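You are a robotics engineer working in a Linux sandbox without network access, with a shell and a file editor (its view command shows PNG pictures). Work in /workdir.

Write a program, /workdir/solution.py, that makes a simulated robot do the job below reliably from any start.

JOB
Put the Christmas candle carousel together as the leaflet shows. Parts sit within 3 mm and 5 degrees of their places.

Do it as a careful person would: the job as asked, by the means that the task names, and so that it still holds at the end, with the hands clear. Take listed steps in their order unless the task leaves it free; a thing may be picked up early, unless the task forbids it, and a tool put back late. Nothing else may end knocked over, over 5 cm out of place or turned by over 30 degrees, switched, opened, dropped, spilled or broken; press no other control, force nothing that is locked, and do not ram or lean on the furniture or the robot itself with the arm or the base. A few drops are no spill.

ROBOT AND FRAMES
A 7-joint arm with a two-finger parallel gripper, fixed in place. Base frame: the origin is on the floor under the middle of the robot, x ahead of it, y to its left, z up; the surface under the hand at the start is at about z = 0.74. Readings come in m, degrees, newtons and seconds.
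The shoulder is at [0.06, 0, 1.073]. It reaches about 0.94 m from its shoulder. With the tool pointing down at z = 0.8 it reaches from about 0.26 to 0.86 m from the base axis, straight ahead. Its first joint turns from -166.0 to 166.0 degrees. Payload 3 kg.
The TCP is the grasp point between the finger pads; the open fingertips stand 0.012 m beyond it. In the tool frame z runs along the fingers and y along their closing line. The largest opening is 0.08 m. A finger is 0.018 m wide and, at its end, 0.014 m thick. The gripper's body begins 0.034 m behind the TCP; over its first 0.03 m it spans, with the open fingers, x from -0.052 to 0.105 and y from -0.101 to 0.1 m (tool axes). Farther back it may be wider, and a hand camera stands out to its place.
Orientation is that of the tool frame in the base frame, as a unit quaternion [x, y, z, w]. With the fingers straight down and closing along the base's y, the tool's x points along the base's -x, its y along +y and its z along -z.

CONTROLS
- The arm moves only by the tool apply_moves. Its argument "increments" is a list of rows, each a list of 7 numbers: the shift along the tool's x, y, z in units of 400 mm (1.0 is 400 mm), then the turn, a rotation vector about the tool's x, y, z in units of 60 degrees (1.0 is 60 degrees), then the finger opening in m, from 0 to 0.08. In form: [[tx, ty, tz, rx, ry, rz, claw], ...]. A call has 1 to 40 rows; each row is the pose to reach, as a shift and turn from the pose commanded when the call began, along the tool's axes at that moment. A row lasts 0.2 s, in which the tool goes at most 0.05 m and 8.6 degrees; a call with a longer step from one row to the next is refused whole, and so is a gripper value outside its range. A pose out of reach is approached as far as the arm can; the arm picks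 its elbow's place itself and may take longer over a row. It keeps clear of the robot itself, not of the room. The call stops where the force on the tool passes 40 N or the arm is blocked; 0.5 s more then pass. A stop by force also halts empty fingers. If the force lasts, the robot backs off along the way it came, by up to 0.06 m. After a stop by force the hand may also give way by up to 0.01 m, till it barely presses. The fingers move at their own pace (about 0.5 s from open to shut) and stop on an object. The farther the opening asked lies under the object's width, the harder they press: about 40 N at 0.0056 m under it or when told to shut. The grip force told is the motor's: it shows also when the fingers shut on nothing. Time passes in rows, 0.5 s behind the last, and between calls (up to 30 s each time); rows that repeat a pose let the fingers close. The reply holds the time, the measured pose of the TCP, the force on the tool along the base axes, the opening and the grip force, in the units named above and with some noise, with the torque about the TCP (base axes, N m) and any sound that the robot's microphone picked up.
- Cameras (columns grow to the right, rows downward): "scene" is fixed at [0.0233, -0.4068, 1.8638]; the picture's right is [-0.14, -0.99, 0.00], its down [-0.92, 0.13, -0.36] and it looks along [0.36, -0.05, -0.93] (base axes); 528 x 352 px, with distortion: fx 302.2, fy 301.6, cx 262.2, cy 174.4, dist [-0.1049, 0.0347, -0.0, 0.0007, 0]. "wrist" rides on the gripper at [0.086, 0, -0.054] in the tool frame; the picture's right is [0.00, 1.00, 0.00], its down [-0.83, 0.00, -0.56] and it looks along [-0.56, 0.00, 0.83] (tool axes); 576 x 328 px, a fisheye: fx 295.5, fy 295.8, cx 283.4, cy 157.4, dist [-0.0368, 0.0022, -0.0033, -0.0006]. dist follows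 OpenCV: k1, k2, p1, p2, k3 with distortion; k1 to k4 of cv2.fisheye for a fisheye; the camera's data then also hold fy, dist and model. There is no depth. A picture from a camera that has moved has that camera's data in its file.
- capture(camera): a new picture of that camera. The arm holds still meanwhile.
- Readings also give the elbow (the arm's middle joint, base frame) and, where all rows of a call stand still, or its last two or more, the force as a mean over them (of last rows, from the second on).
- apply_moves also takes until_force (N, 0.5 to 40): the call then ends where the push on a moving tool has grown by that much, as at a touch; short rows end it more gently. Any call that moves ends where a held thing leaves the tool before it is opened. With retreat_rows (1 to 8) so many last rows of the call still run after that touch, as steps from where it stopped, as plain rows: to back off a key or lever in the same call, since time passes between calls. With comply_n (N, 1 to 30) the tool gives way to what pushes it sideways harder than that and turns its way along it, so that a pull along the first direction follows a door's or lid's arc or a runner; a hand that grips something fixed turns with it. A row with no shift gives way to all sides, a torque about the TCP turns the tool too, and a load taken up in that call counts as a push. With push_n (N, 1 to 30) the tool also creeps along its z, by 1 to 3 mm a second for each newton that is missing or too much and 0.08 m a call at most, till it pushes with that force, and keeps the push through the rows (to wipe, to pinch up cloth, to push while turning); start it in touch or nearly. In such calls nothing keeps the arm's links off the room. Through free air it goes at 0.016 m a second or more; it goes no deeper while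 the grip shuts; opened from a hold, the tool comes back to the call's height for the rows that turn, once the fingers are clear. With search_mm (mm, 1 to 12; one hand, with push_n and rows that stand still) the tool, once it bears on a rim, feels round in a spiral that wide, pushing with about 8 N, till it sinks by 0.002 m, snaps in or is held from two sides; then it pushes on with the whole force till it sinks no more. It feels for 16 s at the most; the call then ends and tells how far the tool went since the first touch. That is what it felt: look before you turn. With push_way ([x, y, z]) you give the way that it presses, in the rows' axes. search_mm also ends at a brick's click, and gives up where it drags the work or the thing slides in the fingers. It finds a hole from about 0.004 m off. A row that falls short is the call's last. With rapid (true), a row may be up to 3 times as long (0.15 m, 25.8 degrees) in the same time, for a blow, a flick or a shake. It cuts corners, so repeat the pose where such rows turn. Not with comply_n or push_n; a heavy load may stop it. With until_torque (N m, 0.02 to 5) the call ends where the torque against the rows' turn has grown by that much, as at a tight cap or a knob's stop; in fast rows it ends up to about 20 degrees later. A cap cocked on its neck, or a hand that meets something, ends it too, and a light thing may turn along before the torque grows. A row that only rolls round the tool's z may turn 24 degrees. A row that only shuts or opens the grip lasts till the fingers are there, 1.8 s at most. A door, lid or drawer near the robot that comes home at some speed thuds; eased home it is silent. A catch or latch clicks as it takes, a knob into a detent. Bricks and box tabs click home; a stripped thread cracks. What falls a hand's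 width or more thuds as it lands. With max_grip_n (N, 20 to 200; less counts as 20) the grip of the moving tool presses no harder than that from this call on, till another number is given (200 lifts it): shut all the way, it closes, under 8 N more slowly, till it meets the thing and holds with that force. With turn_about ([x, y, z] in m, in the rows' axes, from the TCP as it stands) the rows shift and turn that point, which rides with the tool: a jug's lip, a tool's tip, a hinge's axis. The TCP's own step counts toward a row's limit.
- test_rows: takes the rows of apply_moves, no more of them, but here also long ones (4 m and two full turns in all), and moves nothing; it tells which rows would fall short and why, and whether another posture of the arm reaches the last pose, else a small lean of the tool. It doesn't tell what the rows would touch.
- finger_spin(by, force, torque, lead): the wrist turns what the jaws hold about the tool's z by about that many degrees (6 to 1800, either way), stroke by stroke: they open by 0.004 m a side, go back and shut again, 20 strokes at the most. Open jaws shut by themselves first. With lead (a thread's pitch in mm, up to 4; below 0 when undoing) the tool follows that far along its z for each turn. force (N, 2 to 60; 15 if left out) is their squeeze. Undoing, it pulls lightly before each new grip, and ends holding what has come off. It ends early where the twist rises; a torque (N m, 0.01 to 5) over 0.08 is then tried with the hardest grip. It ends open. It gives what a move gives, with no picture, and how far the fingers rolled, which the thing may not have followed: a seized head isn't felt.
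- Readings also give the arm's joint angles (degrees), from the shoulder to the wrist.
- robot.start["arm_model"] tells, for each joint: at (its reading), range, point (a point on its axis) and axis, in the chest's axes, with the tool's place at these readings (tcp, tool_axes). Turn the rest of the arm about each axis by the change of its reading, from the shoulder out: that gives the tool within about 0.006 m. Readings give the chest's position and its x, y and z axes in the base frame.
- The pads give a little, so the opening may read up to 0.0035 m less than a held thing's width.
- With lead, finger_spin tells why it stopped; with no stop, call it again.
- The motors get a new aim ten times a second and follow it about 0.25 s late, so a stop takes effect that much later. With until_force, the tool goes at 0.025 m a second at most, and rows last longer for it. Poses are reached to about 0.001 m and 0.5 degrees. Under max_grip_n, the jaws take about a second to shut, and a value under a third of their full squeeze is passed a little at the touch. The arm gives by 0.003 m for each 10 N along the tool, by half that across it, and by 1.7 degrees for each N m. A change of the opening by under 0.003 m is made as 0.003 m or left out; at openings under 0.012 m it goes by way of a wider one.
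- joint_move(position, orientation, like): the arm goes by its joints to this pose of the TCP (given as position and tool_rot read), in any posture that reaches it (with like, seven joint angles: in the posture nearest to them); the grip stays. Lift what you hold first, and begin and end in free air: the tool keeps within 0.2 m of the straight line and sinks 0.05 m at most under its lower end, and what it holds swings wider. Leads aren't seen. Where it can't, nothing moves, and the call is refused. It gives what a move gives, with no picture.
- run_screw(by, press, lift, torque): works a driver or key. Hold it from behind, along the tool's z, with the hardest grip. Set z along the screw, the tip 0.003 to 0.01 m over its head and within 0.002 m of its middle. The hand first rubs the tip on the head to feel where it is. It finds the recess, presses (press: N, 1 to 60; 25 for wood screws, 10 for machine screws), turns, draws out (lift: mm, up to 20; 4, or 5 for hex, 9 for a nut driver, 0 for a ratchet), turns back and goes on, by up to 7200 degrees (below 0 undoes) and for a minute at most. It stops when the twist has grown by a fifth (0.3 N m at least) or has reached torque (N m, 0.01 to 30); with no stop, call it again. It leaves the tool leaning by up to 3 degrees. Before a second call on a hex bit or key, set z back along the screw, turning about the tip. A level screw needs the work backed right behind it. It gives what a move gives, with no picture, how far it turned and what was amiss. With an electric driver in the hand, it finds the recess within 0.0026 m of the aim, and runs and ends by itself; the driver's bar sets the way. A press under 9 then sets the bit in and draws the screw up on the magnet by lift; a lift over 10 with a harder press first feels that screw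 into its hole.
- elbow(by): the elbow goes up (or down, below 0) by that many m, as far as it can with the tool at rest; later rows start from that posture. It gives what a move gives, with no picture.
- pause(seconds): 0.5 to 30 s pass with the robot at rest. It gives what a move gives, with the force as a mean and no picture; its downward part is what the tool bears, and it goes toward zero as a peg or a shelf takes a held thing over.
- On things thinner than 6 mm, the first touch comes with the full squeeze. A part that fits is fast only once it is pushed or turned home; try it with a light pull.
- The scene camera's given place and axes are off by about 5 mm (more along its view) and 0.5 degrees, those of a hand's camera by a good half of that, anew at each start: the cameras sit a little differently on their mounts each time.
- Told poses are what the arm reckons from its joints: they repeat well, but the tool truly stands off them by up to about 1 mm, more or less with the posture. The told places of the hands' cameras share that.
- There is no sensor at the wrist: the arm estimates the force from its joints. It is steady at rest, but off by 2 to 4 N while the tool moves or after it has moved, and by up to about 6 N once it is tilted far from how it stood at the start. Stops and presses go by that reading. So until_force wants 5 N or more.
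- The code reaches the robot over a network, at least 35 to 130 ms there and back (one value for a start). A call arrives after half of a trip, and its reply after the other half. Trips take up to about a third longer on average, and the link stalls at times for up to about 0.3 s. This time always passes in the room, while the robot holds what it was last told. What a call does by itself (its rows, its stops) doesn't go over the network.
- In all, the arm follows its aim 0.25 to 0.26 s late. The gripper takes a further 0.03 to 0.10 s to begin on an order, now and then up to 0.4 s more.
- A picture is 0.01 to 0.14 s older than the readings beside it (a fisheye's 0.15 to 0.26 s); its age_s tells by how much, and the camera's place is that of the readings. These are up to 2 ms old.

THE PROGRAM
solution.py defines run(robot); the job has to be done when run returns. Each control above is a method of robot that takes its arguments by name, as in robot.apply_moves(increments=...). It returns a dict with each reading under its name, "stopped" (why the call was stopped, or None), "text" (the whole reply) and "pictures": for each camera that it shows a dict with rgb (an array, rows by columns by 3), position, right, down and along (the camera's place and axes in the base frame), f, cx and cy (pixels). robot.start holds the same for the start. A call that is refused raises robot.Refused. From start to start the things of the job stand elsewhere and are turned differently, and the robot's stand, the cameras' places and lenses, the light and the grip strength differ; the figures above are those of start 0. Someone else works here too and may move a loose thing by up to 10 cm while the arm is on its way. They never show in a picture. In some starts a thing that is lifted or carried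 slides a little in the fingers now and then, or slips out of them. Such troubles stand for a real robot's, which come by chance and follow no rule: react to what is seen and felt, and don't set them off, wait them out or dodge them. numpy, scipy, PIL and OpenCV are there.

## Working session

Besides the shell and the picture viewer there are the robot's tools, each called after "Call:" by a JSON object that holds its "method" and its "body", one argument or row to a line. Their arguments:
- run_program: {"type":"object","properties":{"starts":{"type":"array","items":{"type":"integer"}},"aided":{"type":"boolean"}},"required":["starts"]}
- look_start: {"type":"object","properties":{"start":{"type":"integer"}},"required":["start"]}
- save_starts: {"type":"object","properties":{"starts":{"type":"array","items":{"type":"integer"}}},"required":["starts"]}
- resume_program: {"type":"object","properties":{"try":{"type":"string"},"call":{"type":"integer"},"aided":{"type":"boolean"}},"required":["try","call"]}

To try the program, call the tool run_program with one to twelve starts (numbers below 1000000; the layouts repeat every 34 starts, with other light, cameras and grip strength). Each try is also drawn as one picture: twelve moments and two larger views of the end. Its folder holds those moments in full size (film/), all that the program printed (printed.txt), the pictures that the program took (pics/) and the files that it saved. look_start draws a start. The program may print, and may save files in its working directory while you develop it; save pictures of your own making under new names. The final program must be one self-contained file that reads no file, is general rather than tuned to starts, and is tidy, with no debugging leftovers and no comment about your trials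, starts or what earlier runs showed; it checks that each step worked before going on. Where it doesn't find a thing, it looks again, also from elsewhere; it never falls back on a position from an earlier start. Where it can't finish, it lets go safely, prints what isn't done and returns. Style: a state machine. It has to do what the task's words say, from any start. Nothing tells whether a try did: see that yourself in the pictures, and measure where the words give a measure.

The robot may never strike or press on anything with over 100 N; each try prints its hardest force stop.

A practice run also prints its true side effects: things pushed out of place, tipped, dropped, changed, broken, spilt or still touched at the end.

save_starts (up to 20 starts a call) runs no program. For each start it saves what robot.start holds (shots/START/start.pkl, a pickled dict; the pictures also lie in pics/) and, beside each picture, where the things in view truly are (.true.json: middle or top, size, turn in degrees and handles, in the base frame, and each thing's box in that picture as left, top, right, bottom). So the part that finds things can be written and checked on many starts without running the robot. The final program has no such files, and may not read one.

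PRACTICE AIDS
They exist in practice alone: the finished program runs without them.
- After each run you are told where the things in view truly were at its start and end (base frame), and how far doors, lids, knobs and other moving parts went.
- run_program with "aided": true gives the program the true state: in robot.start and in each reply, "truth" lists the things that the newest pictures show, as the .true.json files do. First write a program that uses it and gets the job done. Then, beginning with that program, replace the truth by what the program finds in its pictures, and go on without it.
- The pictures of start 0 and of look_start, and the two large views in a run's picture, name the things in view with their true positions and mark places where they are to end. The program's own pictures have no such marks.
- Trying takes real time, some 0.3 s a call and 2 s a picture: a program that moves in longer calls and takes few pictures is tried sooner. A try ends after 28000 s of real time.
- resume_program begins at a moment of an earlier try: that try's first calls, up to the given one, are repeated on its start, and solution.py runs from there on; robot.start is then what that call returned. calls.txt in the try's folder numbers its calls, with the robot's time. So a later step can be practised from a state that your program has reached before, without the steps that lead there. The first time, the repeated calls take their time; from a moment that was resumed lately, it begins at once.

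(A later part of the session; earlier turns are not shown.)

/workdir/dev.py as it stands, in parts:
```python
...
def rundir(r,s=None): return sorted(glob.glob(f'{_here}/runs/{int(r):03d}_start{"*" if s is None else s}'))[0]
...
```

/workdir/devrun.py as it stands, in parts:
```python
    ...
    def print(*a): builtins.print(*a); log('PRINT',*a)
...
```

Call:
{"method": "run_program", "body": {
  "starts": [242,237,214,215,216,217,218,219,220,221,222,223]
}}

```text
start 242: the program ran to its end; ended at 1442 s after 788 calls; force stops 0; side effects: none; picture: runs/043_start242/film.png
truly, at the start (base frame, m): carousel base middle [0.53, 0.446, 0.777], turned -137.0 degrees; carousel turntable middle [0.555, 0.211, 0.814], turned -46.0 degrees; snowman figure middle [0.749, 0.098, 0.766], turned -143.0 degrees; carol singer figure middle [0.642, 0.141, 0.769], turned 40.0 degrees; carol singer figure middle [0.815, 0.19, 0.769], turned 25.0 degrees; carousel post middle [0.738, 0.423, 0.805], turned -57.0 degrees; small candle middle [0.692, 0.392, 0.782], turned -57.0 degrees; carousel post middle [0.766, 0.381, 0.805], turned -57.0 degrees; small candle middle [0.719, 0.35, 0.782], turned -57.0 degrees; carousel post middle [0.794, 0.34, 0.805], turned -57.0 degrees; small candle middle [0.747, 0.309, 0.782], turned -57.0 degrees; carousel post middle [0.821, 0.298, 0.805], turned -57.0 degrees; small candle middle [0.775, 0.267, 0.782], turned -57.0 degrees; carousel cross middle [0.195, 0.651, 0.745], turned -49.0 degrees; fan hub middle [0.335, 0.551, 0.751], turned -169.0 degrees; fan vane middle [0.222, 0.47, 0.747], turned -70.0 degrees
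truly, at the end (base frame, m): carousel base middle [0.53, 0.446, 0.777], turned -137.0 degrees; carousel turntable middle [0.53, 0.446, 0.836], turned 81.0 degrees; snowman figure middle [0.511, 0.422, 0.794], turned 139.0 degrees; carol singer figure middle [0.519, 0.474, 0.797], turned 159.0 degrees; small candle middle [0.591, 0.503, 0.794], turned 13.0 degrees; carousel post middle [0.532, 0.508, 0.817], turned -149.0 degrees; small candle middle [0.587, 0.385, 0.794], turned -69.0 degrees; carousel post middle [0.528, 0.383, 0.817], turned 86.0 degrees; small candle middle [0.47, 0.389, 0.794], turned -32.0 degrees; carousel post middle [0.468, 0.448, 0.817], turned -106.0 degrees; small candle middle [0.474, 0.506, 0.794], turned 122.0 degrees; carousel cross middle [0.531, 0.445, 0.868], turned -137.0 degrees; fan hub middle [0.53, 0.446, 0.908], turned 171.0 degrees; fan vane middle [0.507, 0.507, 0.919], turned 111.0 degrees; fan vane middle [0.553, 0.385, 0.919], turned -69.0 degrees; fan vane middle [0.466, 0.456, 0.919], turned 171.0 degrees

start 237: the program ran to its end; ended at 1775 s after 941 calls; force stops 0; side effects: none; picture: runs/043_start237/film.png
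truly, at the start (base frame, m): carousel base middle [0.548, 0.411, 0.777], turned -46.0 degrees; carousel turntable middle [0.641, 0.171, 0.814], turned 15.0 degrees; snowman figure middle [0.721, 0.103, 0.766], turned 33.0 degrees; carol singer figure middle [0.643, 0.043, 0.769], turned 28.0 degrees; carol singer figure middle [0.89, 0.248, 0.769], turned -54.0 degrees; carousel post middle [0.74, 0.298, 0.805], turned -40.0 degrees; small candle middle [0.704, 0.255, 0.782], turned -40.0 degrees; carousel post middle [0.778, 0.265, 0.805], turned -40.0 degrees; small candle middle [0.742, 0.223, 0.782], turned -40.0 degrees; carousel post middle [0.816, 0.233, 0.805], turned -40.0 degrees; small candle middle [0.78, 0.19, 0.782], turned -40.0 degrees; carousel post middle [0.854, 0.201, 0.805], turned -40.0 degrees; small candle middle [0.818, 0.158, 0.782], turned -40.0 degrees; carousel cross middle [0.213, 0.547, 0.745], turned -142.0 degrees; fan hub middle [0.328, 0.374, 0.751], turned -98.0 degrees; fan vane middle [0.351, 0.492, 0.747], turned -96.0 degrees
truly, at the end (base frame, m): carousel base middle [0.548, 0.411, 0.777], turned -46.0 degrees; carousel turntable middle [0.549, 0.411, 0.836], turned -152.0 degrees; snowman figure middle [0.533, 0.386, 0.794], turned -20.0 degrees; carol singer figure middle [0.534, 0.438, 0.797], turned -141.0 degrees; carol singer figure middle [0.579, 0.41, 0.797], turned 120.0 degrees; carousel post middle [0.547, 0.349, 0.817], turned -126.0 degrees; small candle middle [0.491, 0.471, 0.794], turned 89.0 degrees; carousel post middle [0.55, 0.474, 0.817], turned 16.0 degrees; small candle middle [0.608, 0.468, 0.794], turned 13.0 degrees; carousel post middle [0.486, 0.412, 0.817], turned -179.0 degrees; small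 candle middle [0.488, 0.354, 0.794], turned 0.0 degrees; small candle middle [0.606, 0.352, 0.794], turned 113.0 degrees; carousel cross middle [0.549, 0.411, 0.868], turned 134.0 degrees; fan hub middle [0.549, 0.411, 0.908], turned -135.0 degrees; fan vane middle [0.566, 0.348, 0.919], turned -75.0 degrees; fan vane middle [0.503, 0.365, 0.919], turned -135.0 degrees
approach: the post is not where it was
carry: stopped in row 6: the held thing left the tool; the commanded pose is now the measured one
recover: the vane has left the fingers

start 214: the program ran to its end; ended at 1333 s after 783 calls; force stops 0; side effects: none; picture: runs/043_start214/film.png
truly, at the start (base frame, m): carousel base middle [0.541, -0.098, 0.777], turned 83.0 degrees; carousel turntable middle [0.455, -0.391, 0.814], turned -44.0 degrees; snowman figure middle [0.387, -0.245, 0.766], turned 103.0 degrees; carol singer figure middle [0.451, -0.279, 0.769], turned -126.0 degrees; carol singer figure middle [0.609, -0.555, 0.769], turned 86.0 degrees; carousel post middle [0.729, -0.302, 0.805], turned -112.0 degrees; small candle middle [0.677, -0.281, 0.782], turned -112.0 degrees; carousel post middle [0.71, -0.349, 0.805], turned -112.0 degrees; small candle middle [0.658, -0.328, 0.782], turned -112.0 degrees; carousel post middle [0.691, -0.395, 0.805], turned -112.0 degrees; small candle middle [0.639, -0.374, 0.782], turned -112.0 degrees; carousel post middle [0.673, -0.441, 0.805], turned -112.0 degrees; small candle middle [0.621, -0.42, 0.782], turned -112.0 degrees; carousel cross middle [0.367, 0.304, 0.745], turned -93.0 degrees; fan hub middle [0.48, 0.337, 0.751], turned -99.0 degrees; fan vane middle [0.729, 0.388, 0.747], turned 1.0 degrees
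truly, at the end (base frame, m): carousel base middle [0.541, -0.098, 0.777], turned 83.0 degrees; carousel turntable middle [0.541, -0.097, 0.836], turned -157.0 degrees; carol singer figure middle [0.523, -0.121, 0.797], turned 136.0 degrees; carol singer figure middle [0.57, -0.101, 0.797], turned -142.0 degrees; carousel post middle [0.492, -0.136, 0.817], turned 153.0 degrees; small candle middle [0.459, -0.087, 0.794], turned -52.0 degrees; carousel post middle [0.59, -0.06, 0.817], turned -31.0 degrees; small candle middle [0.552, -0.015, 0.794], turned -42.0 degrees; carousel post middle [0.503, -0.048, 0.817], turned 23.0 degrees; small candle middle [0.623, -0.108, 0.794], turned -44.0 degrees; carousel cross middle [0.542, -0.098, 0.868], turned 173.0 degrees; fan hub middle [0.541, -0.097, 0.908], turned -128.0 degrees; fan vane middle [0.501, -0.149, 0.919], turned -128.0 degrees; fan vane middle [0.606, -0.107, 0.919], turned -8.0 degrees; fan vane middle [0.517, -0.037, 0.919], turned 112.0 degrees; fan vane middle [0.565, -0.158, 0.919], turned -68.0 degrees
approach: stopped in row 6: the force on the tool changed by as much as was asked; the commanded pose now lies on the row's line, as far along as the tool got
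carry: the held thing left the tool; the commanded pose is now the measured one
recover: the vane has left the fingers

start 215: the program ran to its end; ended at 1322 s after 718 calls; force stops 0; side effects: none; picture: runs/043_start215/film.png
truly, at the start (base frame, m): carousel base middle [0.487, 0.339, 0.777], turned -44.0 degrees; carousel turntable middle [0.553, 0.07, 0.814], turned -152.0 degrees; snowman figure middle [0.324, 0.262, 0.766], turned 119.0 degrees; carol singer figure middle [0.478, 0.152, 0.769], turned -89.0 degrees; carol singer figure middle [0.639, 0.134, 0.769], turned -102.0 degrees; carousel post middle [0.735, 0.29, 0.805], turned -54.0 degrees; small candle middle [0.69, 0.257, 0.782], turned -54.0 degrees; carousel post middle [0.765, 0.249, 0.805], turned -54.0 degrees; small candle middle [0.719, 0.216, 0.782], turned -54.0 degrees; carousel post middle [0.794, 0.209, 0.805], turned -54.0 degrees; small candle middle [0.749, 0.176, 0.782], turned -54.0 degrees; carousel post middle [0.824, 0.169, 0.805], turned -54.0 degrees; small candle middle [0.778, 0.136, 0.782], turned -54.0 degrees; carousel cross middle [0.15, 0.5, 0.745], turned -35.0 degrees; fan hub middle [0.298, 0.408, 0.751], turned -130.0 degrees; fan vane middle [0.142, 0.78, 0.747], turned -125.0 degrees
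truly, at the end (base frame, m): carousel base middle [0.487, 0.339, 0.777], turned -44.0 degrees; carousel turntable middle [0.487, 0.339, 0.836], turned 21.0 degrees; snowman figure middle [0.505, 0.362, 0.794], turned 96.0 degrees; carol singer figure middle [0.457, 0.343, 0.797], turned 66.0 degrees; carousel post middle [0.425, 0.337, 0.817], turned 71.0 degrees; small candle middle [0.43, 0.279, 0.794], turned 166.0 degrees; carousel post middle [0.489, 0.277, 0.817], turned -100.0 degrees; small candle middle [0.428, 0.396, 0.794], turned 95.0 degrees; carousel post middle [0.486, 0.401, 0.817], turned 25.0 degrees; carousel cross middle [0.488, 0.339, 0.868], turned -134.0 degrees; fan hub middle [0.487, 0.339, 0.908], turned -128.0 degrees; fan vane middle [0.552, 0.33, 0.919], turned -8.0 degrees; fan vane middle [0.422, 0.348, 0.919], turned 172.0 degrees; fan vane middle [0.527, 0.39, 0.919], turned 52.0 degrees; fan vane middle [0.447, 0.287, 0.919], turned -128.0 degrees; fan vane middle [0.512, 0.278, 0.919], turned -68.0 degrees
align: the singer or its seat has turned
release: the candle does not plainly sit
carry: stopped in row 4: the held thing left the tool; the commanded pose is now the measured one
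recover: the hub has left the fingers

start 216: the program ran to its end; ended at 1568 s after 903 calls; force stops 0; side effects: none; picture: runs/043_start216/film.png
truly, at the start (base frame, m): carousel base middle [0.557, 0.332, 0.777], turned 50.0 degrees; carousel turntable middle [0.662, 0.08, 0.814], turned -37.0 degrees; snowman figure middle [0.545, 0.083, 0.766], turned 21.0 degrees; carol singer figure middle [0.646, -0.031, 0.769], turned 130.0 degrees; carol singer figure middle [0.873, 0.359, 0.769], turned 139.0 degrees; carousel post middle [0.747, 0.206, 0.805], turned -40.0 degrees; small candle middle [0.711, 0.164, 0.782], turned -40.0 degrees; carousel post middle [0.785, 0.174, 0.805], turned -40.0 degrees; small candle middle [0.749, 0.131, 0.782], turned -40.0 degrees; carousel post middle [0.823, 0.141, 0.805], turned -40.0 degrees; small candle middle [0.787, 0.099, 0.782], turned -40.0 degrees; carousel post middle [0.861, 0.109, 0.805], turned -40.0 degrees; small candle middle [0.825, 0.066, 0.782], turned -40.0 degrees; carousel cross middle [0.229, 0.515, 0.745], turned -44.0 degrees; fan hub middle [0.386, 0.409, 0.751], turned -23.0 degrees; fan vane middle [0.126, 0.644, 0.747], turned -119.0 degrees
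truly, at the end (base frame, m): carousel base middle [0.557, 0.332, 0.777], turned 50.0 degrees; carousel turntable middle [0.557, 0.332, 0.836], turned -98.0 degrees; carol singer figure middle [0.568, 0.305, 0.797], turned 45.0 degrees; carol singer figure middle [0.576, 0.356, 0.797], turned -35.0 degrees; carousel post middle [0.563, 0.271, 0.817], turned -99.0 degrees; small candle middle [0.504, 0.269, 0.794], turned -175.0 degrees; carousel post middle [0.619, 0.338, 0.817], turned -23.0 degrees; small candle middle [0.494, 0.386, 0.794], turned 105.0 degrees; carousel post middle [0.552, 0.395, 0.817], turned 23.0 degrees; small candle middle [0.61, 0.396, 0.794], turned 21.0 degrees; carousel post middle [0.496, 0.327, 0.817], turned -64.0 degrees; small candle middle [0.621, 0.279, 0.794], turned 105.0 degrees; carousel cross middle [0.558, 0.333, 0.868], turned -40.0 degrees; fan hub middle [0.557, 0.333, 0.908], turned -23.0 degrees; fan vane middle [0.505, 0.294, 0.919], turned -143.0 degrees; fan vane middle [0.565, 0.268, 0.919], turned -83.0 degrees
pick: stopped in row 5: the held thing left the tool; the commanded pose is now the measured one
recover: the cross has left the fingers
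carry: stopped in row 6: the held thing left the tool; the commanded pose is now the measured one
recover: the vane has left the fingers
carry: stopped in row 2: the held thing left the tool; the commanded pose is now the measured one
recover: the vane has left the fingers

start 217: the program ran to its end; ended at 1451 s after 815 calls; force stops 0; side effects: none; picture: runs/043_start217/film.png
truly, at the start (base frame, m): carousel base middle [0.589, 0.367, 0.777], turned -54.0 degrees; carousel turntable middle [0.503, 0.062, 0.814], turned 52.0 degrees; snowman figure middle [0.353, 0.193, 0.766], turned 65.0 degrees; carol singer figure middle [0.621, 0.048, 0.769], turned -8.0 degrees; carol singer figure middle [0.747, 0.299, 0.769], turned -6.0 degrees; carousel post middle [0.693, 0.198, 0.805], turned -55.0 degrees; small candle middle [0.647, 0.166, 0.782], turned -55.0 degrees; carousel post middle [0.722, 0.157, 0.805], turned -55.0 degrees; small candle middle [0.676, 0.125, 0.782], turned -55.0 degrees; carousel post middle [0.75, 0.116, 0.805], turned -55.0 degrees; small candle middle [0.704, 0.084, 0.782], turned -55.0 degrees; carousel post middle [0.779, 0.074, 0.805], turned -55.0 degrees; small candle middle [0.732, 0.043, 0.782], turned -55.0 degrees; carousel cross middle [0.247, 0.465, 0.745], turned 134.0 degrees; fan hub middle [0.353, 0.344, 0.751], turned 5.0 degrees; fan vane middle [0.252, 0.74, 0.747], turned 58.0 degrees
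truly, at the end (base frame, m): carousel base middle [0.589, 0.367, 0.777], turned -54.0 degrees; carousel turntable middle [0.589, 0.367, 0.836], turned -55.0 degrees; snowman figure middle [0.564, 0.35, 0.794], turned -71.0 degrees; carol singer figure middle [0.586, 0.397, 0.797], turned 177.0 degrees; carousel post middle [0.528, 0.377, 0.817], turned 66.0 degrees; small candle middle [0.522, 0.319, 0.794], turned 156.0 degrees; carousel post middle [0.651, 0.357, 0.817], turned -79.0 degrees; small candle middle [0.541, 0.434, 0.794], turned 96.0 degrees; carousel post middle [0.58, 0.306, 0.817], turned -116.0 degrees; small candle middle [0.638, 0.3, 0.794], turned -81.0 degrees; carousel post middle [0.599, 0.428, 0.817], turned 19.0 degrees; carousel cross middle [0.59, 0.367, 0.868], turned 36.0 degrees; fan hub middle [0.589, 0.367, 0.908], turned -10.0 degrees; fan vane middle [0.547, 0.317, 0.919], turned -130.0 degrees; fan vane middle [0.631, 0.417, 0.919], turned 50.0 degrees; fan vane middle [0.567, 0.429, 0.919], turned 110.0 degrees
align: the post is slipping out

start 218: the program ran to its end; ended at 1294 s after 712 calls; force stops 0; side effects: none; picture: runs/043_start218/film.png
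truly, at the start (base frame, m): carousel base middle [0.462, 0.388, 0.777], turned -58.0 degrees; carousel turntable middle [0.425, 0.146, 0.814], turned -66.0 degrees; snowman figure middle [0.362, 0.241, 0.766], turned -164.0 degrees; carol singer figure middle [0.536, -0.024, 0.769], turned -31.0 degrees; carol singer figure middle [0.541, 0.071, 0.769], turned -165.0 degrees; carousel post middle [0.673, 0.312, 0.805], turned -74.0 degrees; small candle middle [0.619, 0.297, 0.782], turned -74.0 degrees; carousel post middle [0.687, 0.264, 0.805], turned -74.0 degrees; small candle middle [0.633, 0.249, 0.782], turned -74.0 degrees; carousel post middle [0.7, 0.216, 0.805], turned -74.0 degrees; carousel post middle [0.714, 0.168, 0.805], turned -74.0 degrees; carousel cross middle [0.114, 0.512, 0.745], turned 124.0 degrees; fan hub middle [0.228, 0.414, 0.751], turned -122.0 degrees; fan vane middle [0.19, 0.727, 0.762], turned 45.0 degrees; fan vane middle [0.103, 0.797, 0.747], turned -130.0 degrees; fan vane middle [0.266, 0.65, 0.762], turned 45.0 degrees
truly, at the end (base frame, m): carousel base middle [0.463, 0.388, 0.777], turned -58.0 degrees; carousel turntable middle [0.463, 0.388, 0.836], turned 137.0 degrees; snowman figure middle [0.483, 0.41, 0.794], turned -118.0 degrees; carol singer figure middle [0.471, 0.36, 0.797], turned -93.0 degrees; carousel post middle [0.476, 0.449, 0.817], turned -99.0 degrees; small candle middle [0.418, 0.459, 0.794], turned 2.0 degrees; carousel post middle [0.402, 0.402, 0.817], turned -108.0 degrees; small candle middle [0.393, 0.344, 0.794], turned 171.0 degrees; carousel post middle [0.449, 0.328, 0.817], turned 142.0 degrees; small candle middle [0.507, 0.319, 0.794], turned -89.0 degrees; carousel cross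 middle [0.463, 0.389, 0.868], turned 122.0 degrees; fan hub middle [0.463, 0.388, 0.908], turned -131.0 degrees; fan vane middle [0.399, 0.401, 0.919], turned 169.0 degrees; fan vane middle [0.442, 0.45, 0.919], turned 109.0 degrees; fan vane middle [0.505, 0.437, 0.919], turned 49.0 degrees; fan vane middle [0.484, 0.327, 0.919], turned -71.0 degrees
align: the post is slipping out

start 219: the program ran to its end; ended at 1430 s after 832 calls; force stops 0; side effects: none; picture: runs/043_start219/film.png
truly, at the start (base frame, m): carousel base middle [0.484, 0.343, 0.777], turned -45.0 degrees; carousel turntable middle [0.535, 0.139, 0.814], turned 71.0 degrees; snowman figure middle [0.449, 0.065, 0.766], turned -21.0 degrees; carol singer figure middle [0.652, 0.046, 0.769], turned -59.0 degrees; carol singer figure middle [0.77, 0.011, 0.769], turned -156.0 degrees; carousel post middle [0.709, 0.278, 0.805], turned -48.0 degrees; small candle middle [0.667, 0.241, 0.782], turned -48.0 degrees; carousel post middle [0.742, 0.241, 0.805], turned -48.0 degrees; small candle middle [0.701, 0.203, 0.782], turned -48.0 degrees; carousel post middle [0.776, 0.204, 0.805], turned -48.0 degrees; small candle middle [0.734, 0.166, 0.782], turned -48.0 degrees; carousel post middle [0.809, 0.167, 0.805], turned -48.0 degrees; small candle middle [0.768, 0.129, 0.782], turned -48.0 degrees; carousel cross middle [0.091, 0.592, 0.745], turned -53.0 degrees; fan hub middle [0.38, 0.192, 0.751], turned -172.0 degrees; fan vane middle [0.324, 0.716, 0.753], turned -61.0 degrees
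truly, at the end (base frame, m): carousel base middle [0.485, 0.343, 0.777], turned -45.0 degrees; carousel turntable middle [0.484, 0.343, 0.836], turned 27.0 degrees; snowman figure middle [0.498, 0.316, 0.794], turned -100.0 degrees; carol singer figure middle [0.501, 0.368, 0.797], turned 176.0 degrees; carousel post middle [0.423, 0.343, 0.817], turned 140.0 degrees; small candle middle [0.426, 0.402, 0.794], turned 45.0 degrees; carousel post middle [0.485, 0.281, 0.817], turned -96.0 degrees; small candle middle [0.426, 0.285, 0.794], turned -165.0 degrees; carousel post middle [0.485, 0.405, 0.817], turned 32.0 degrees; small candle middle [0.543, 0.402, 0.794], turned 11.0 degrees; carousel post middle [0.547, 0.343, 0.817], turned -7.0 degrees; carousel cross middle [0.485, 0.344, 0.868], turned -45.0 degrees; fan hub middle [0.485, 0.343, 0.908], turned -139.0 degrees; fan vane middle [0.472, 0.407, 0.919], turned 101.0 degrees; fan vane middle [0.435, 0.3, 0.919], turned -139.0 degrees; fan vane middle [0.497, 0.279, 0.919], turned -79.0 degrees
pick: stopped in row 3: the held thing left the tool; the commanded pose is now the measured one
recover: the singer has left the fingers
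carry: the held thing left the tool; the commanded pose is now the measured one
recover: the singer has left the fingers
carry: stopped in row 4: the held thing left the tool; the commanded pose is now the measured one
recover: the cross has left the fingers
carry: the held thing left the tool; the commanded pose is now the measured one
recover: the vane has left the fingers

start 220: the program ran to its end; ended at 1453 s after 828 calls; force stops 0; side effects: none; picture: runs/043_start220/film.png
truly, at the start (base frame, m): carousel base middle [0.458, 0.232, 0.777], turned 149.0 degrees; carousel turntable middle [0.542, -0.006, 0.814], turned -152.0 degrees; snowman figure middle [0.737, -0.04, 0.766], turned -125.0 degrees; carol singer figure middle [0.608, 0.061, 0.769], turned 26.0 degrees; carol singer figure middle [0.357, 0.112, 0.769], turned 70.0 degrees; carousel post middle [0.666, 0.189, 0.805], turned -40.0 degrees; small candle middle [0.63, 0.146, 0.782], turned -40.0 degrees; carousel post middle [0.705, 0.157, 0.805], turned -40.0 degrees; small candle middle [0.669, 0.114, 0.782], turned -40.0 degrees; carousel post middle [0.743, 0.125, 0.805], turned -40.0 degrees; small candle middle [0.707, 0.082, 0.782], turned -40.0 degrees; carousel post middle [0.781, 0.093, 0.805], turned -40.0 degrees; small candle middle [0.745, 0.05, 0.782], turned -40.0 degrees; carousel cross middle [0.177, 0.444, 0.745], turned -43.0 degrees; fan hub middle [0.251, 0.19, 0.751], turned 95.0 degrees; fan vane middle [0.025, 0.518, 0.747], turned -109.0 degrees
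truly, at the end (base frame, m): carousel base middle [0.458, 0.232, 0.777], turned 149.0 degrees; carousel turntable middle [0.458, 0.232, 0.836], turned 120.0 degrees; snowman figure middle [0.458, 0.202, 0.794], turned -176.0 degrees; carol singer figure middle [0.484, 0.247, 0.797], turned 138.0 degrees; carol singer figure middle [0.433, 0.247, 0.797], turned -129.0 degrees; small candle middle [0.415, 0.161, 0.794], turned -159.0 degrees; carousel post middle [0.473, 0.172, 0.817], turned -88.0 degrees; small candle middle [0.387, 0.274, 0.794], turned 106.0 degrees; carousel post middle [0.519, 0.246, 0.817], turned 6.0 degrees; small candle middle [0.501, 0.303, 0.794], turned 17.0 degrees; carousel post middle [0.443, 0.292, 0.817], turned 39.0 degrees; small candle middle [0.529, 0.189, 0.794], turned -63.0 degrees; carousel cross middle [0.459, 0.232, 0.868], turned -31.0 degrees; fan hub middle [0.458, 0.232, 0.908], turned 46.0 degrees; fan vane middle [0.413, 0.185, 0.919], turned -134.0 degrees; fan vane middle [0.476, 0.169, 0.919], turned -74.0 degrees

start 221: the program ran to its end; ended at 1203 s after 671 calls; force stops 0; side effects: none; picture: runs/043_start221/film.png
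truly, at the start (base frame, m): carousel base middle [0.482, 0.36, 0.777], turned -46.0 degrees; carousel turntable middle [0.526, 0.119, 0.814], turned 155.0 degrees; snowman figure middle [0.628, 0.147, 0.766], turned -136.0 degrees; carol singer figure middle [0.4, 0.206, 0.769], turned 172.0 degrees; carol singer figure middle [0.689, 0.032, 0.769], turned 83.0 degrees; carousel post middle [0.699, 0.318, 0.805], turned -64.0 degrees; small candle middle [0.649, 0.293, 0.782], turned -64.0 degrees; carousel post middle [0.721, 0.273, 0.805], turned -64.0 degrees; small candle middle [0.671, 0.248, 0.782], turned -64.0 degrees; carousel post middle [0.743, 0.229, 0.805], turned -64.0 degrees; small candle middle [0.693, 0.204, 0.782], turned -64.0 degrees; carousel post middle [0.766, 0.184, 0.805], turned -64.0 degrees; small candle middle [0.715, 0.159, 0.782], turned -64.0 degrees; carousel cross middle [0.13, 0.572, 0.745], turned 154.0 degrees; fan hub middle [0.305, 0.263, 0.751], turned 27.0 degrees; fan vane middle [0.215, 0.834, 0.747], turned -122.0 degrees
truly, at the end (base frame, m): carousel base middle [0.482, 0.36, 0.777], turned -46.0 degrees; carousel turntable middle [0.482, 0.36, 0.836], turned 31.0 degrees; snowman figure middle [0.497, 0.386, 0.794], turned 21.0 degrees; carol singer figure middle [0.497, 0.334, 0.797], turned 17.0 degrees; carousel post middle [0.421, 0.36, 0.817], turned -47.0 degrees; small candle middle [0.423, 0.302, 0.794], turned 154.0 degrees; carousel post middle [0.482, 0.298, 0.817], turned 165.0 degrees; small candle middle [0.424, 0.419, 0.794], turned 97.0 degrees; carousel post middle [0.483, 0.422, 0.817], turned 25.0 degrees; small candle middle [0.541, 0.418, 0.794], turned 13.0 degrees; carousel cross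 middle [0.482, 0.36, 0.868], turned 44.0 degrees; fan hub middle [0.482, 0.36, 0.908], turned 46.0 degrees; fan vane middle [0.501, 0.297, 0.919], turned -74.0 degrees; fan vane middle [0.528, 0.407, 0.919], turned 46.0 degrees; fan vane middle [0.464, 0.422, 0.919], turned 106.0 degrees; fan vane middle [0.419, 0.375, 0.919], turned 166.0 degrees

start 222: the program ran to its end; ended at 1445 s after 842 calls; force stops 0; side effects: none; picture: runs/043_start222/film.png
truly, at the start (base frame, m): carousel base middle [0.506, 0.28, 0.777], turned -49.0 degrees; carousel turntable middle [0.591, 0.011, 0.814], turned 147.0 degrees; snowman figure middle [0.854, 0.014, 0.766], turned -35.0 degrees; carol singer figure middle [0.644, -0.078, 0.769], turned 157.0 degrees; carol singer figure middle [0.786, 0.227, 0.769], turned 68.0 degrees; carousel post middle [0.679, 0.181, 0.805], turned -38.0 degrees; small candle middle [0.644, 0.137, 0.782], turned -38.0 degrees; carousel post middle [0.718, 0.15, 0.805], turned -38.0 degrees; small candle middle [0.683, 0.106, 0.782], turned -38.0 degrees; carousel post middle [0.757, 0.119, 0.805], turned -38.0 degrees; small candle middle [0.723, 0.075, 0.782], turned -38.0 degrees; carousel post middle [0.797, 0.088, 0.805], turned -38.0 degrees; small candle middle [0.762, 0.044, 0.782], turned -38.0 degrees; carousel cross middle [0.113, 0.465, 0.745], turned -85.0 degrees; fan hub middle [0.193, 0.329, 0.751], turned -157.0 degrees; fan vane middle [0.348, 0.648, 0.747], turned 141.0 degrees
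truly, at the end (base frame, m): carousel base middle [0.506, 0.28, 0.777], turned -49.0 degrees; carousel turntable middle [0.506, 0.281, 0.836], turned -5.0 degrees; snowman figure middle [0.482, 0.297, 0.794], turned -130.0 degrees; carol singer figure middle [0.504, 0.251, 0.797], turned 49.0 degrees; carol singer figure middle [0.533, 0.294, 0.797], turned -19.0 degrees; small candle middle [0.443, 0.227, 0.794], turned 175.0 degrees; carousel post middle [0.502, 0.219, 0.817], turned -93.0 degrees; small candle middle [0.453, 0.343, 0.794], turned 103.0 degrees; small candle middle [0.569, 0.335, 0.794], turned 8.0 degrees; carousel post middle [0.511, 0.343, 0.817], turned 11.0 degrees; carousel cross middle [0.507, 0.28, 0.868], turned -140.0 degrees; fan hub middle [0.506, 0.281, 0.908], turned 162.0 degrees; fan vane middle [0.568, 0.26, 0.919], turned -18.0 degrees; fan vane middle [0.519, 0.217, 0.919], turned -78.0 degrees; fan vane middle [0.555, 0.324, 0.919], turned 42.0 degrees; fan vane middle [0.444, 0.301, 0.919], turned 162.0 degrees
approach: the vane is not where it was

start 223: the program ran to its end; ended at 1245 s after 704 calls; force stops 0; side effects: none; picture: runs/043_start223/film.png
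truly, at the start (base frame, m): carousel base middle [0.469, 0.397, 0.777], turned 131.0 degrees; carousel turntable middle [0.505, -0.011, 0.814], turned 172.0 degrees; snowman figure middle [0.378, 0.191, 0.766], turned 75.0 degrees; carol singer figure middle [0.805, 0.163, 0.769], turned 130.0 degrees; carol singer figure middle [0.577, 0.062, 0.769], turned -139.0 degrees; carousel post middle [0.649, 0.318, 0.805], turned -43.0 degrees; small candle middle [0.611, 0.277, 0.782], turned -43.0 degrees; carousel post middle [0.686, 0.284, 0.805], turned -43.0 degrees; small candle middle [0.648, 0.243, 0.782], turned -43.0 degrees; carousel post middle [0.723, 0.25, 0.805], turned -43.0 degrees; small candle middle [0.685, 0.209, 0.782], turned -43.0 degrees; carousel post middle [0.759, 0.216, 0.805], turned -43.0 degrees; small candle middle [0.721, 0.175, 0.782], turned -43.0 degrees; carousel cross middle [0.131, 0.489, 0.745], turned -40.0 degrees; fan hub middle [0.452, 0.107, 0.751], turned -48.0 degrees; fan vane middle [0.031, 0.654, 0.747], turned 28.0 degrees
truly, at the end (base frame, m): carousel base middle [0.469, 0.398, 0.777], turned 131.0 degrees; carousel turntable middle [0.469, 0.398, 0.836], turned 146.0 degrees; carol singer figure middle [0.486, 0.423, 0.797], turned -115.0 degrees; carol singer figure middle [0.482, 0.371, 0.797], turned 144.0 degrees; carousel post middle [0.465, 0.336, 0.817], turned -32.0 degrees; small candle middle [0.415, 0.46, 0.794], turned -124.0 degrees; carousel post middle [0.407, 0.402, 0.817], turned 102.0 degrees; small candle middle [0.407, 0.343, 0.794], turned 176.0 degrees; carousel post middle [0.473, 0.46, 0.817], turned 19.0 degrees; carousel post middle [0.531, 0.393, 0.817], turned -13.0 degrees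; small candle middle [0.523, 0.336, 0.794], turned -89.0 degrees; carousel cross middle [0.469, 0.398, 0.868], turned 41.0 degrees; fan hub middle [0.469, 0.398, 0.908], turned -6.0 degrees; fan vane middle [0.534, 0.391, 0.919], turned -6.0 degrees; fan vane middle [0.508, 0.45, 0.919], turned 54.0 degrees; fan vane middle [0.404, 0.404, 0.919], turned 174.0 degrees
```

```bash
cd /workdir && python3 ends2.py 43 242:0.53:0.446 237:0.548:0.411 214:0.541:-0.098 215:0.487:0.339 216:0.557:0.332 217:0.589:0.367 218:0.463:0.388 219:0.485:0.343 220:0.458:0.232 221:0.482:0.36 222:0.506:0.28 223:0.469:0.398; cmp solution.py tmp/solution_043.py && echo same; wc solution.py; cat ends2.py
```

```text
same
  2121  13265 109787 solution.py
"""python3 ends2.py RUN start:x:y ... : last two wrist pictures, cropped round the carousel (no states needed)"""
from dev import *
r=int(sys.argv[1]); ims=[]
for a in sys.argv[2:]:
    s,x,y=a.split(':'); base=np.array([float(x),float(y),TABLE])
    files=sorted(glob.glob(rundir(r,s)+'/pics/*_wrist.png'),key=lambda f:int(os.path.basename(f).split('_')[0]))
    for f in files[-2:]:
        v=View(loadpic(f)); px=v.project(np.array([base+0.108*toward(a)+h*Z for a in range(0,360,30) for h in (0,0.19)]))
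        lo,hi=px.min(0),px.max(0); m=(lo+hi)/2; h=(hi-lo).max()/2
        im=draw(v,[],320/(2*h),(*(m-h),*(m+h))); cv2.putText(im,str(s),(4,18),0,0.6,(0,255,255),2); ims.append(im)
sheet(ims,6,'/workdir/tmp/ends.png')
```

View /workdir/tmp/ends.png

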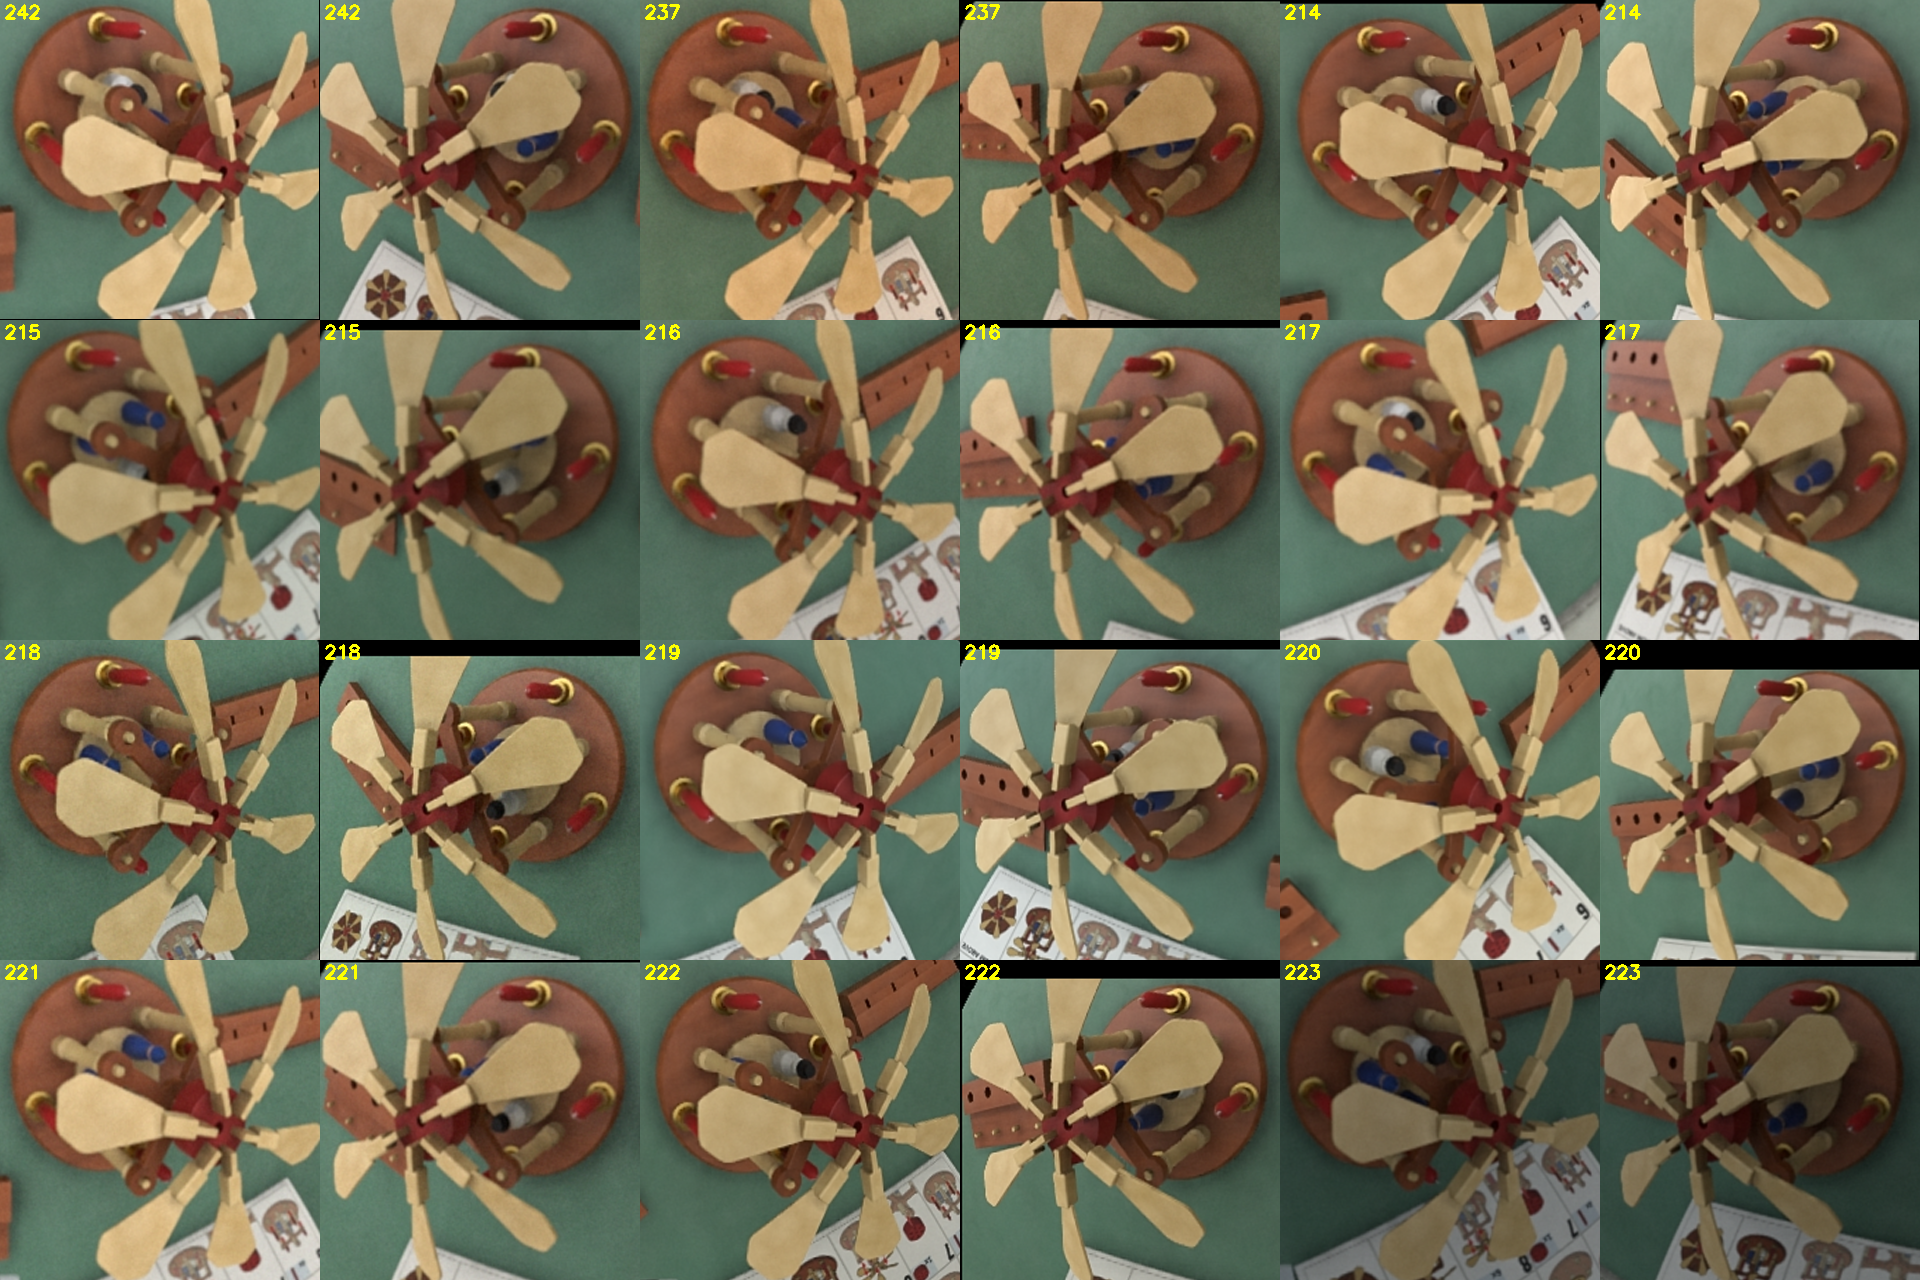

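```bash
cd /workdir && python3 -m py_compile solution.py && grep -nE "^(import|from) |open\(|imread|imwrite|pickle|truth" solution.py; python3 - <<'E'
from dev import *
for s in [242,237]+list(range(214,224)):
    d=rundir(43,s); print('==',s,d, os.listdir(d))
    print(open(d+'/printed.txt').read()[-900:])
E
```

```text
2:import functools
3:import itertools
4:from collections import namedtuple
5:from dataclasses import dataclass
7:import cv2
8:import numpy as np
9:from numpy.linalg import inv as inverse
10:from scipy.spatial import KDTree
11:from scipy.spatial.transform import Rotation
== 242 /workdir/runs/043_start242 ['film', 'calls.txt', 'solution.py', 'printed.txt', 'pics', 'film.png']

== 237 /workdir/runs/043_start237 ['film', 'calls.txt', 'solution.py', 'printed.txt', 'pics', 'film.png']
approach: the post is not where it was
carry: stopped in row 6: the held thing left the tool; the commanded pose is now the measured one
recover: the vane has left the fingers

== 214 /workdir/runs/043_start214 ['film', 'calls.txt', 'solution.py', 'printed.txt', 'pics', 'film.png']
approach: stopped in row 6: the force on the tool changed by as much as was asked; the commanded pose now lies on the row's line, as far along as the tool got
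carry: the held thing left the tool; the commanded pose is now the measured one
recover: the vane has left the fingers

== 215 /workdir/runs/043_start215 ['film', 'calls.txt', 'solution.py', 'printed.txt', 'pics', 'film.png']
align: the singer or its seat has turned
release: the candle does not plainly sit
carry: stopped in row 4: the held thing left the tool; the commanded pose is now the measured one
recover: the hub has left the fingers

== 216 /workdir/runs/043_start216 ['film', 'calls.txt', 'solution.py', 'printed.txt', 'pics', 'film.png']
pick: stopped in row 5: the held thing left the tool; the commanded pose is now the measured one
recover: the cross has left the fingers
carry: stopped in row 6: the held thing left the tool; the commanded pose is now the measured one
recover: the vane has left the fingers
carry: stopped in row 2: the held thing left the tool; the commanded pose is now the measured one
recover: the vane has left the fingers

== 217 /workdir/runs/043_start217 ['film', 'calls.txt', 'solution.py', 'printed.txt', 'pics', 'film.png']
align: the post is slipping out

== 218 /workdir/runs/043_start218 ['film', 'calls.txt', 'solution.py', 'printed.txt', 'pics', 'film.png']
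align: the post is slipping out

== 219 /workdir/runs/043_start219 ['film', 'calls.txt', 'solution.py', 'printed.txt', 'pics', 'film.png']
pick: stopped in row 3: the held thing left the tool; the commanded pose is now the measured one
recover: the singer has left the fingers
carry: the held thing left the tool; the commanded pose is now the measured one
recover: the singer has left the fingers
carry: stopped in row 4: the held thing left the tool; the commanded pose is now the measured one
recover: the cross has left the fingers
carry: the held thing left the tool; the commanded pose is now the measured one
recover: the vane has left the fingers

== 220 /workdir/runs/043_start220 ['film', 'calls.txt', 'solution.py', 'printed.txt', 'pics', 'film.png']

== 221 /workdir/runs/043_start221 ['film', 'calls.txt', 'solution.py', 'printed.txt', 'pics', 'film.png']

== 222 /workdir/runs/043_start222 ['film', 'calls.txt', 'solution.py', 'printed.txt', 'pics', 'film.png']
approach: the vane is not where it was

== 223 /workdir/runs/043_start223 ['film', 'calls.txt', 'solution.py', 'printed.txt', 'pics', 'film.png']
```

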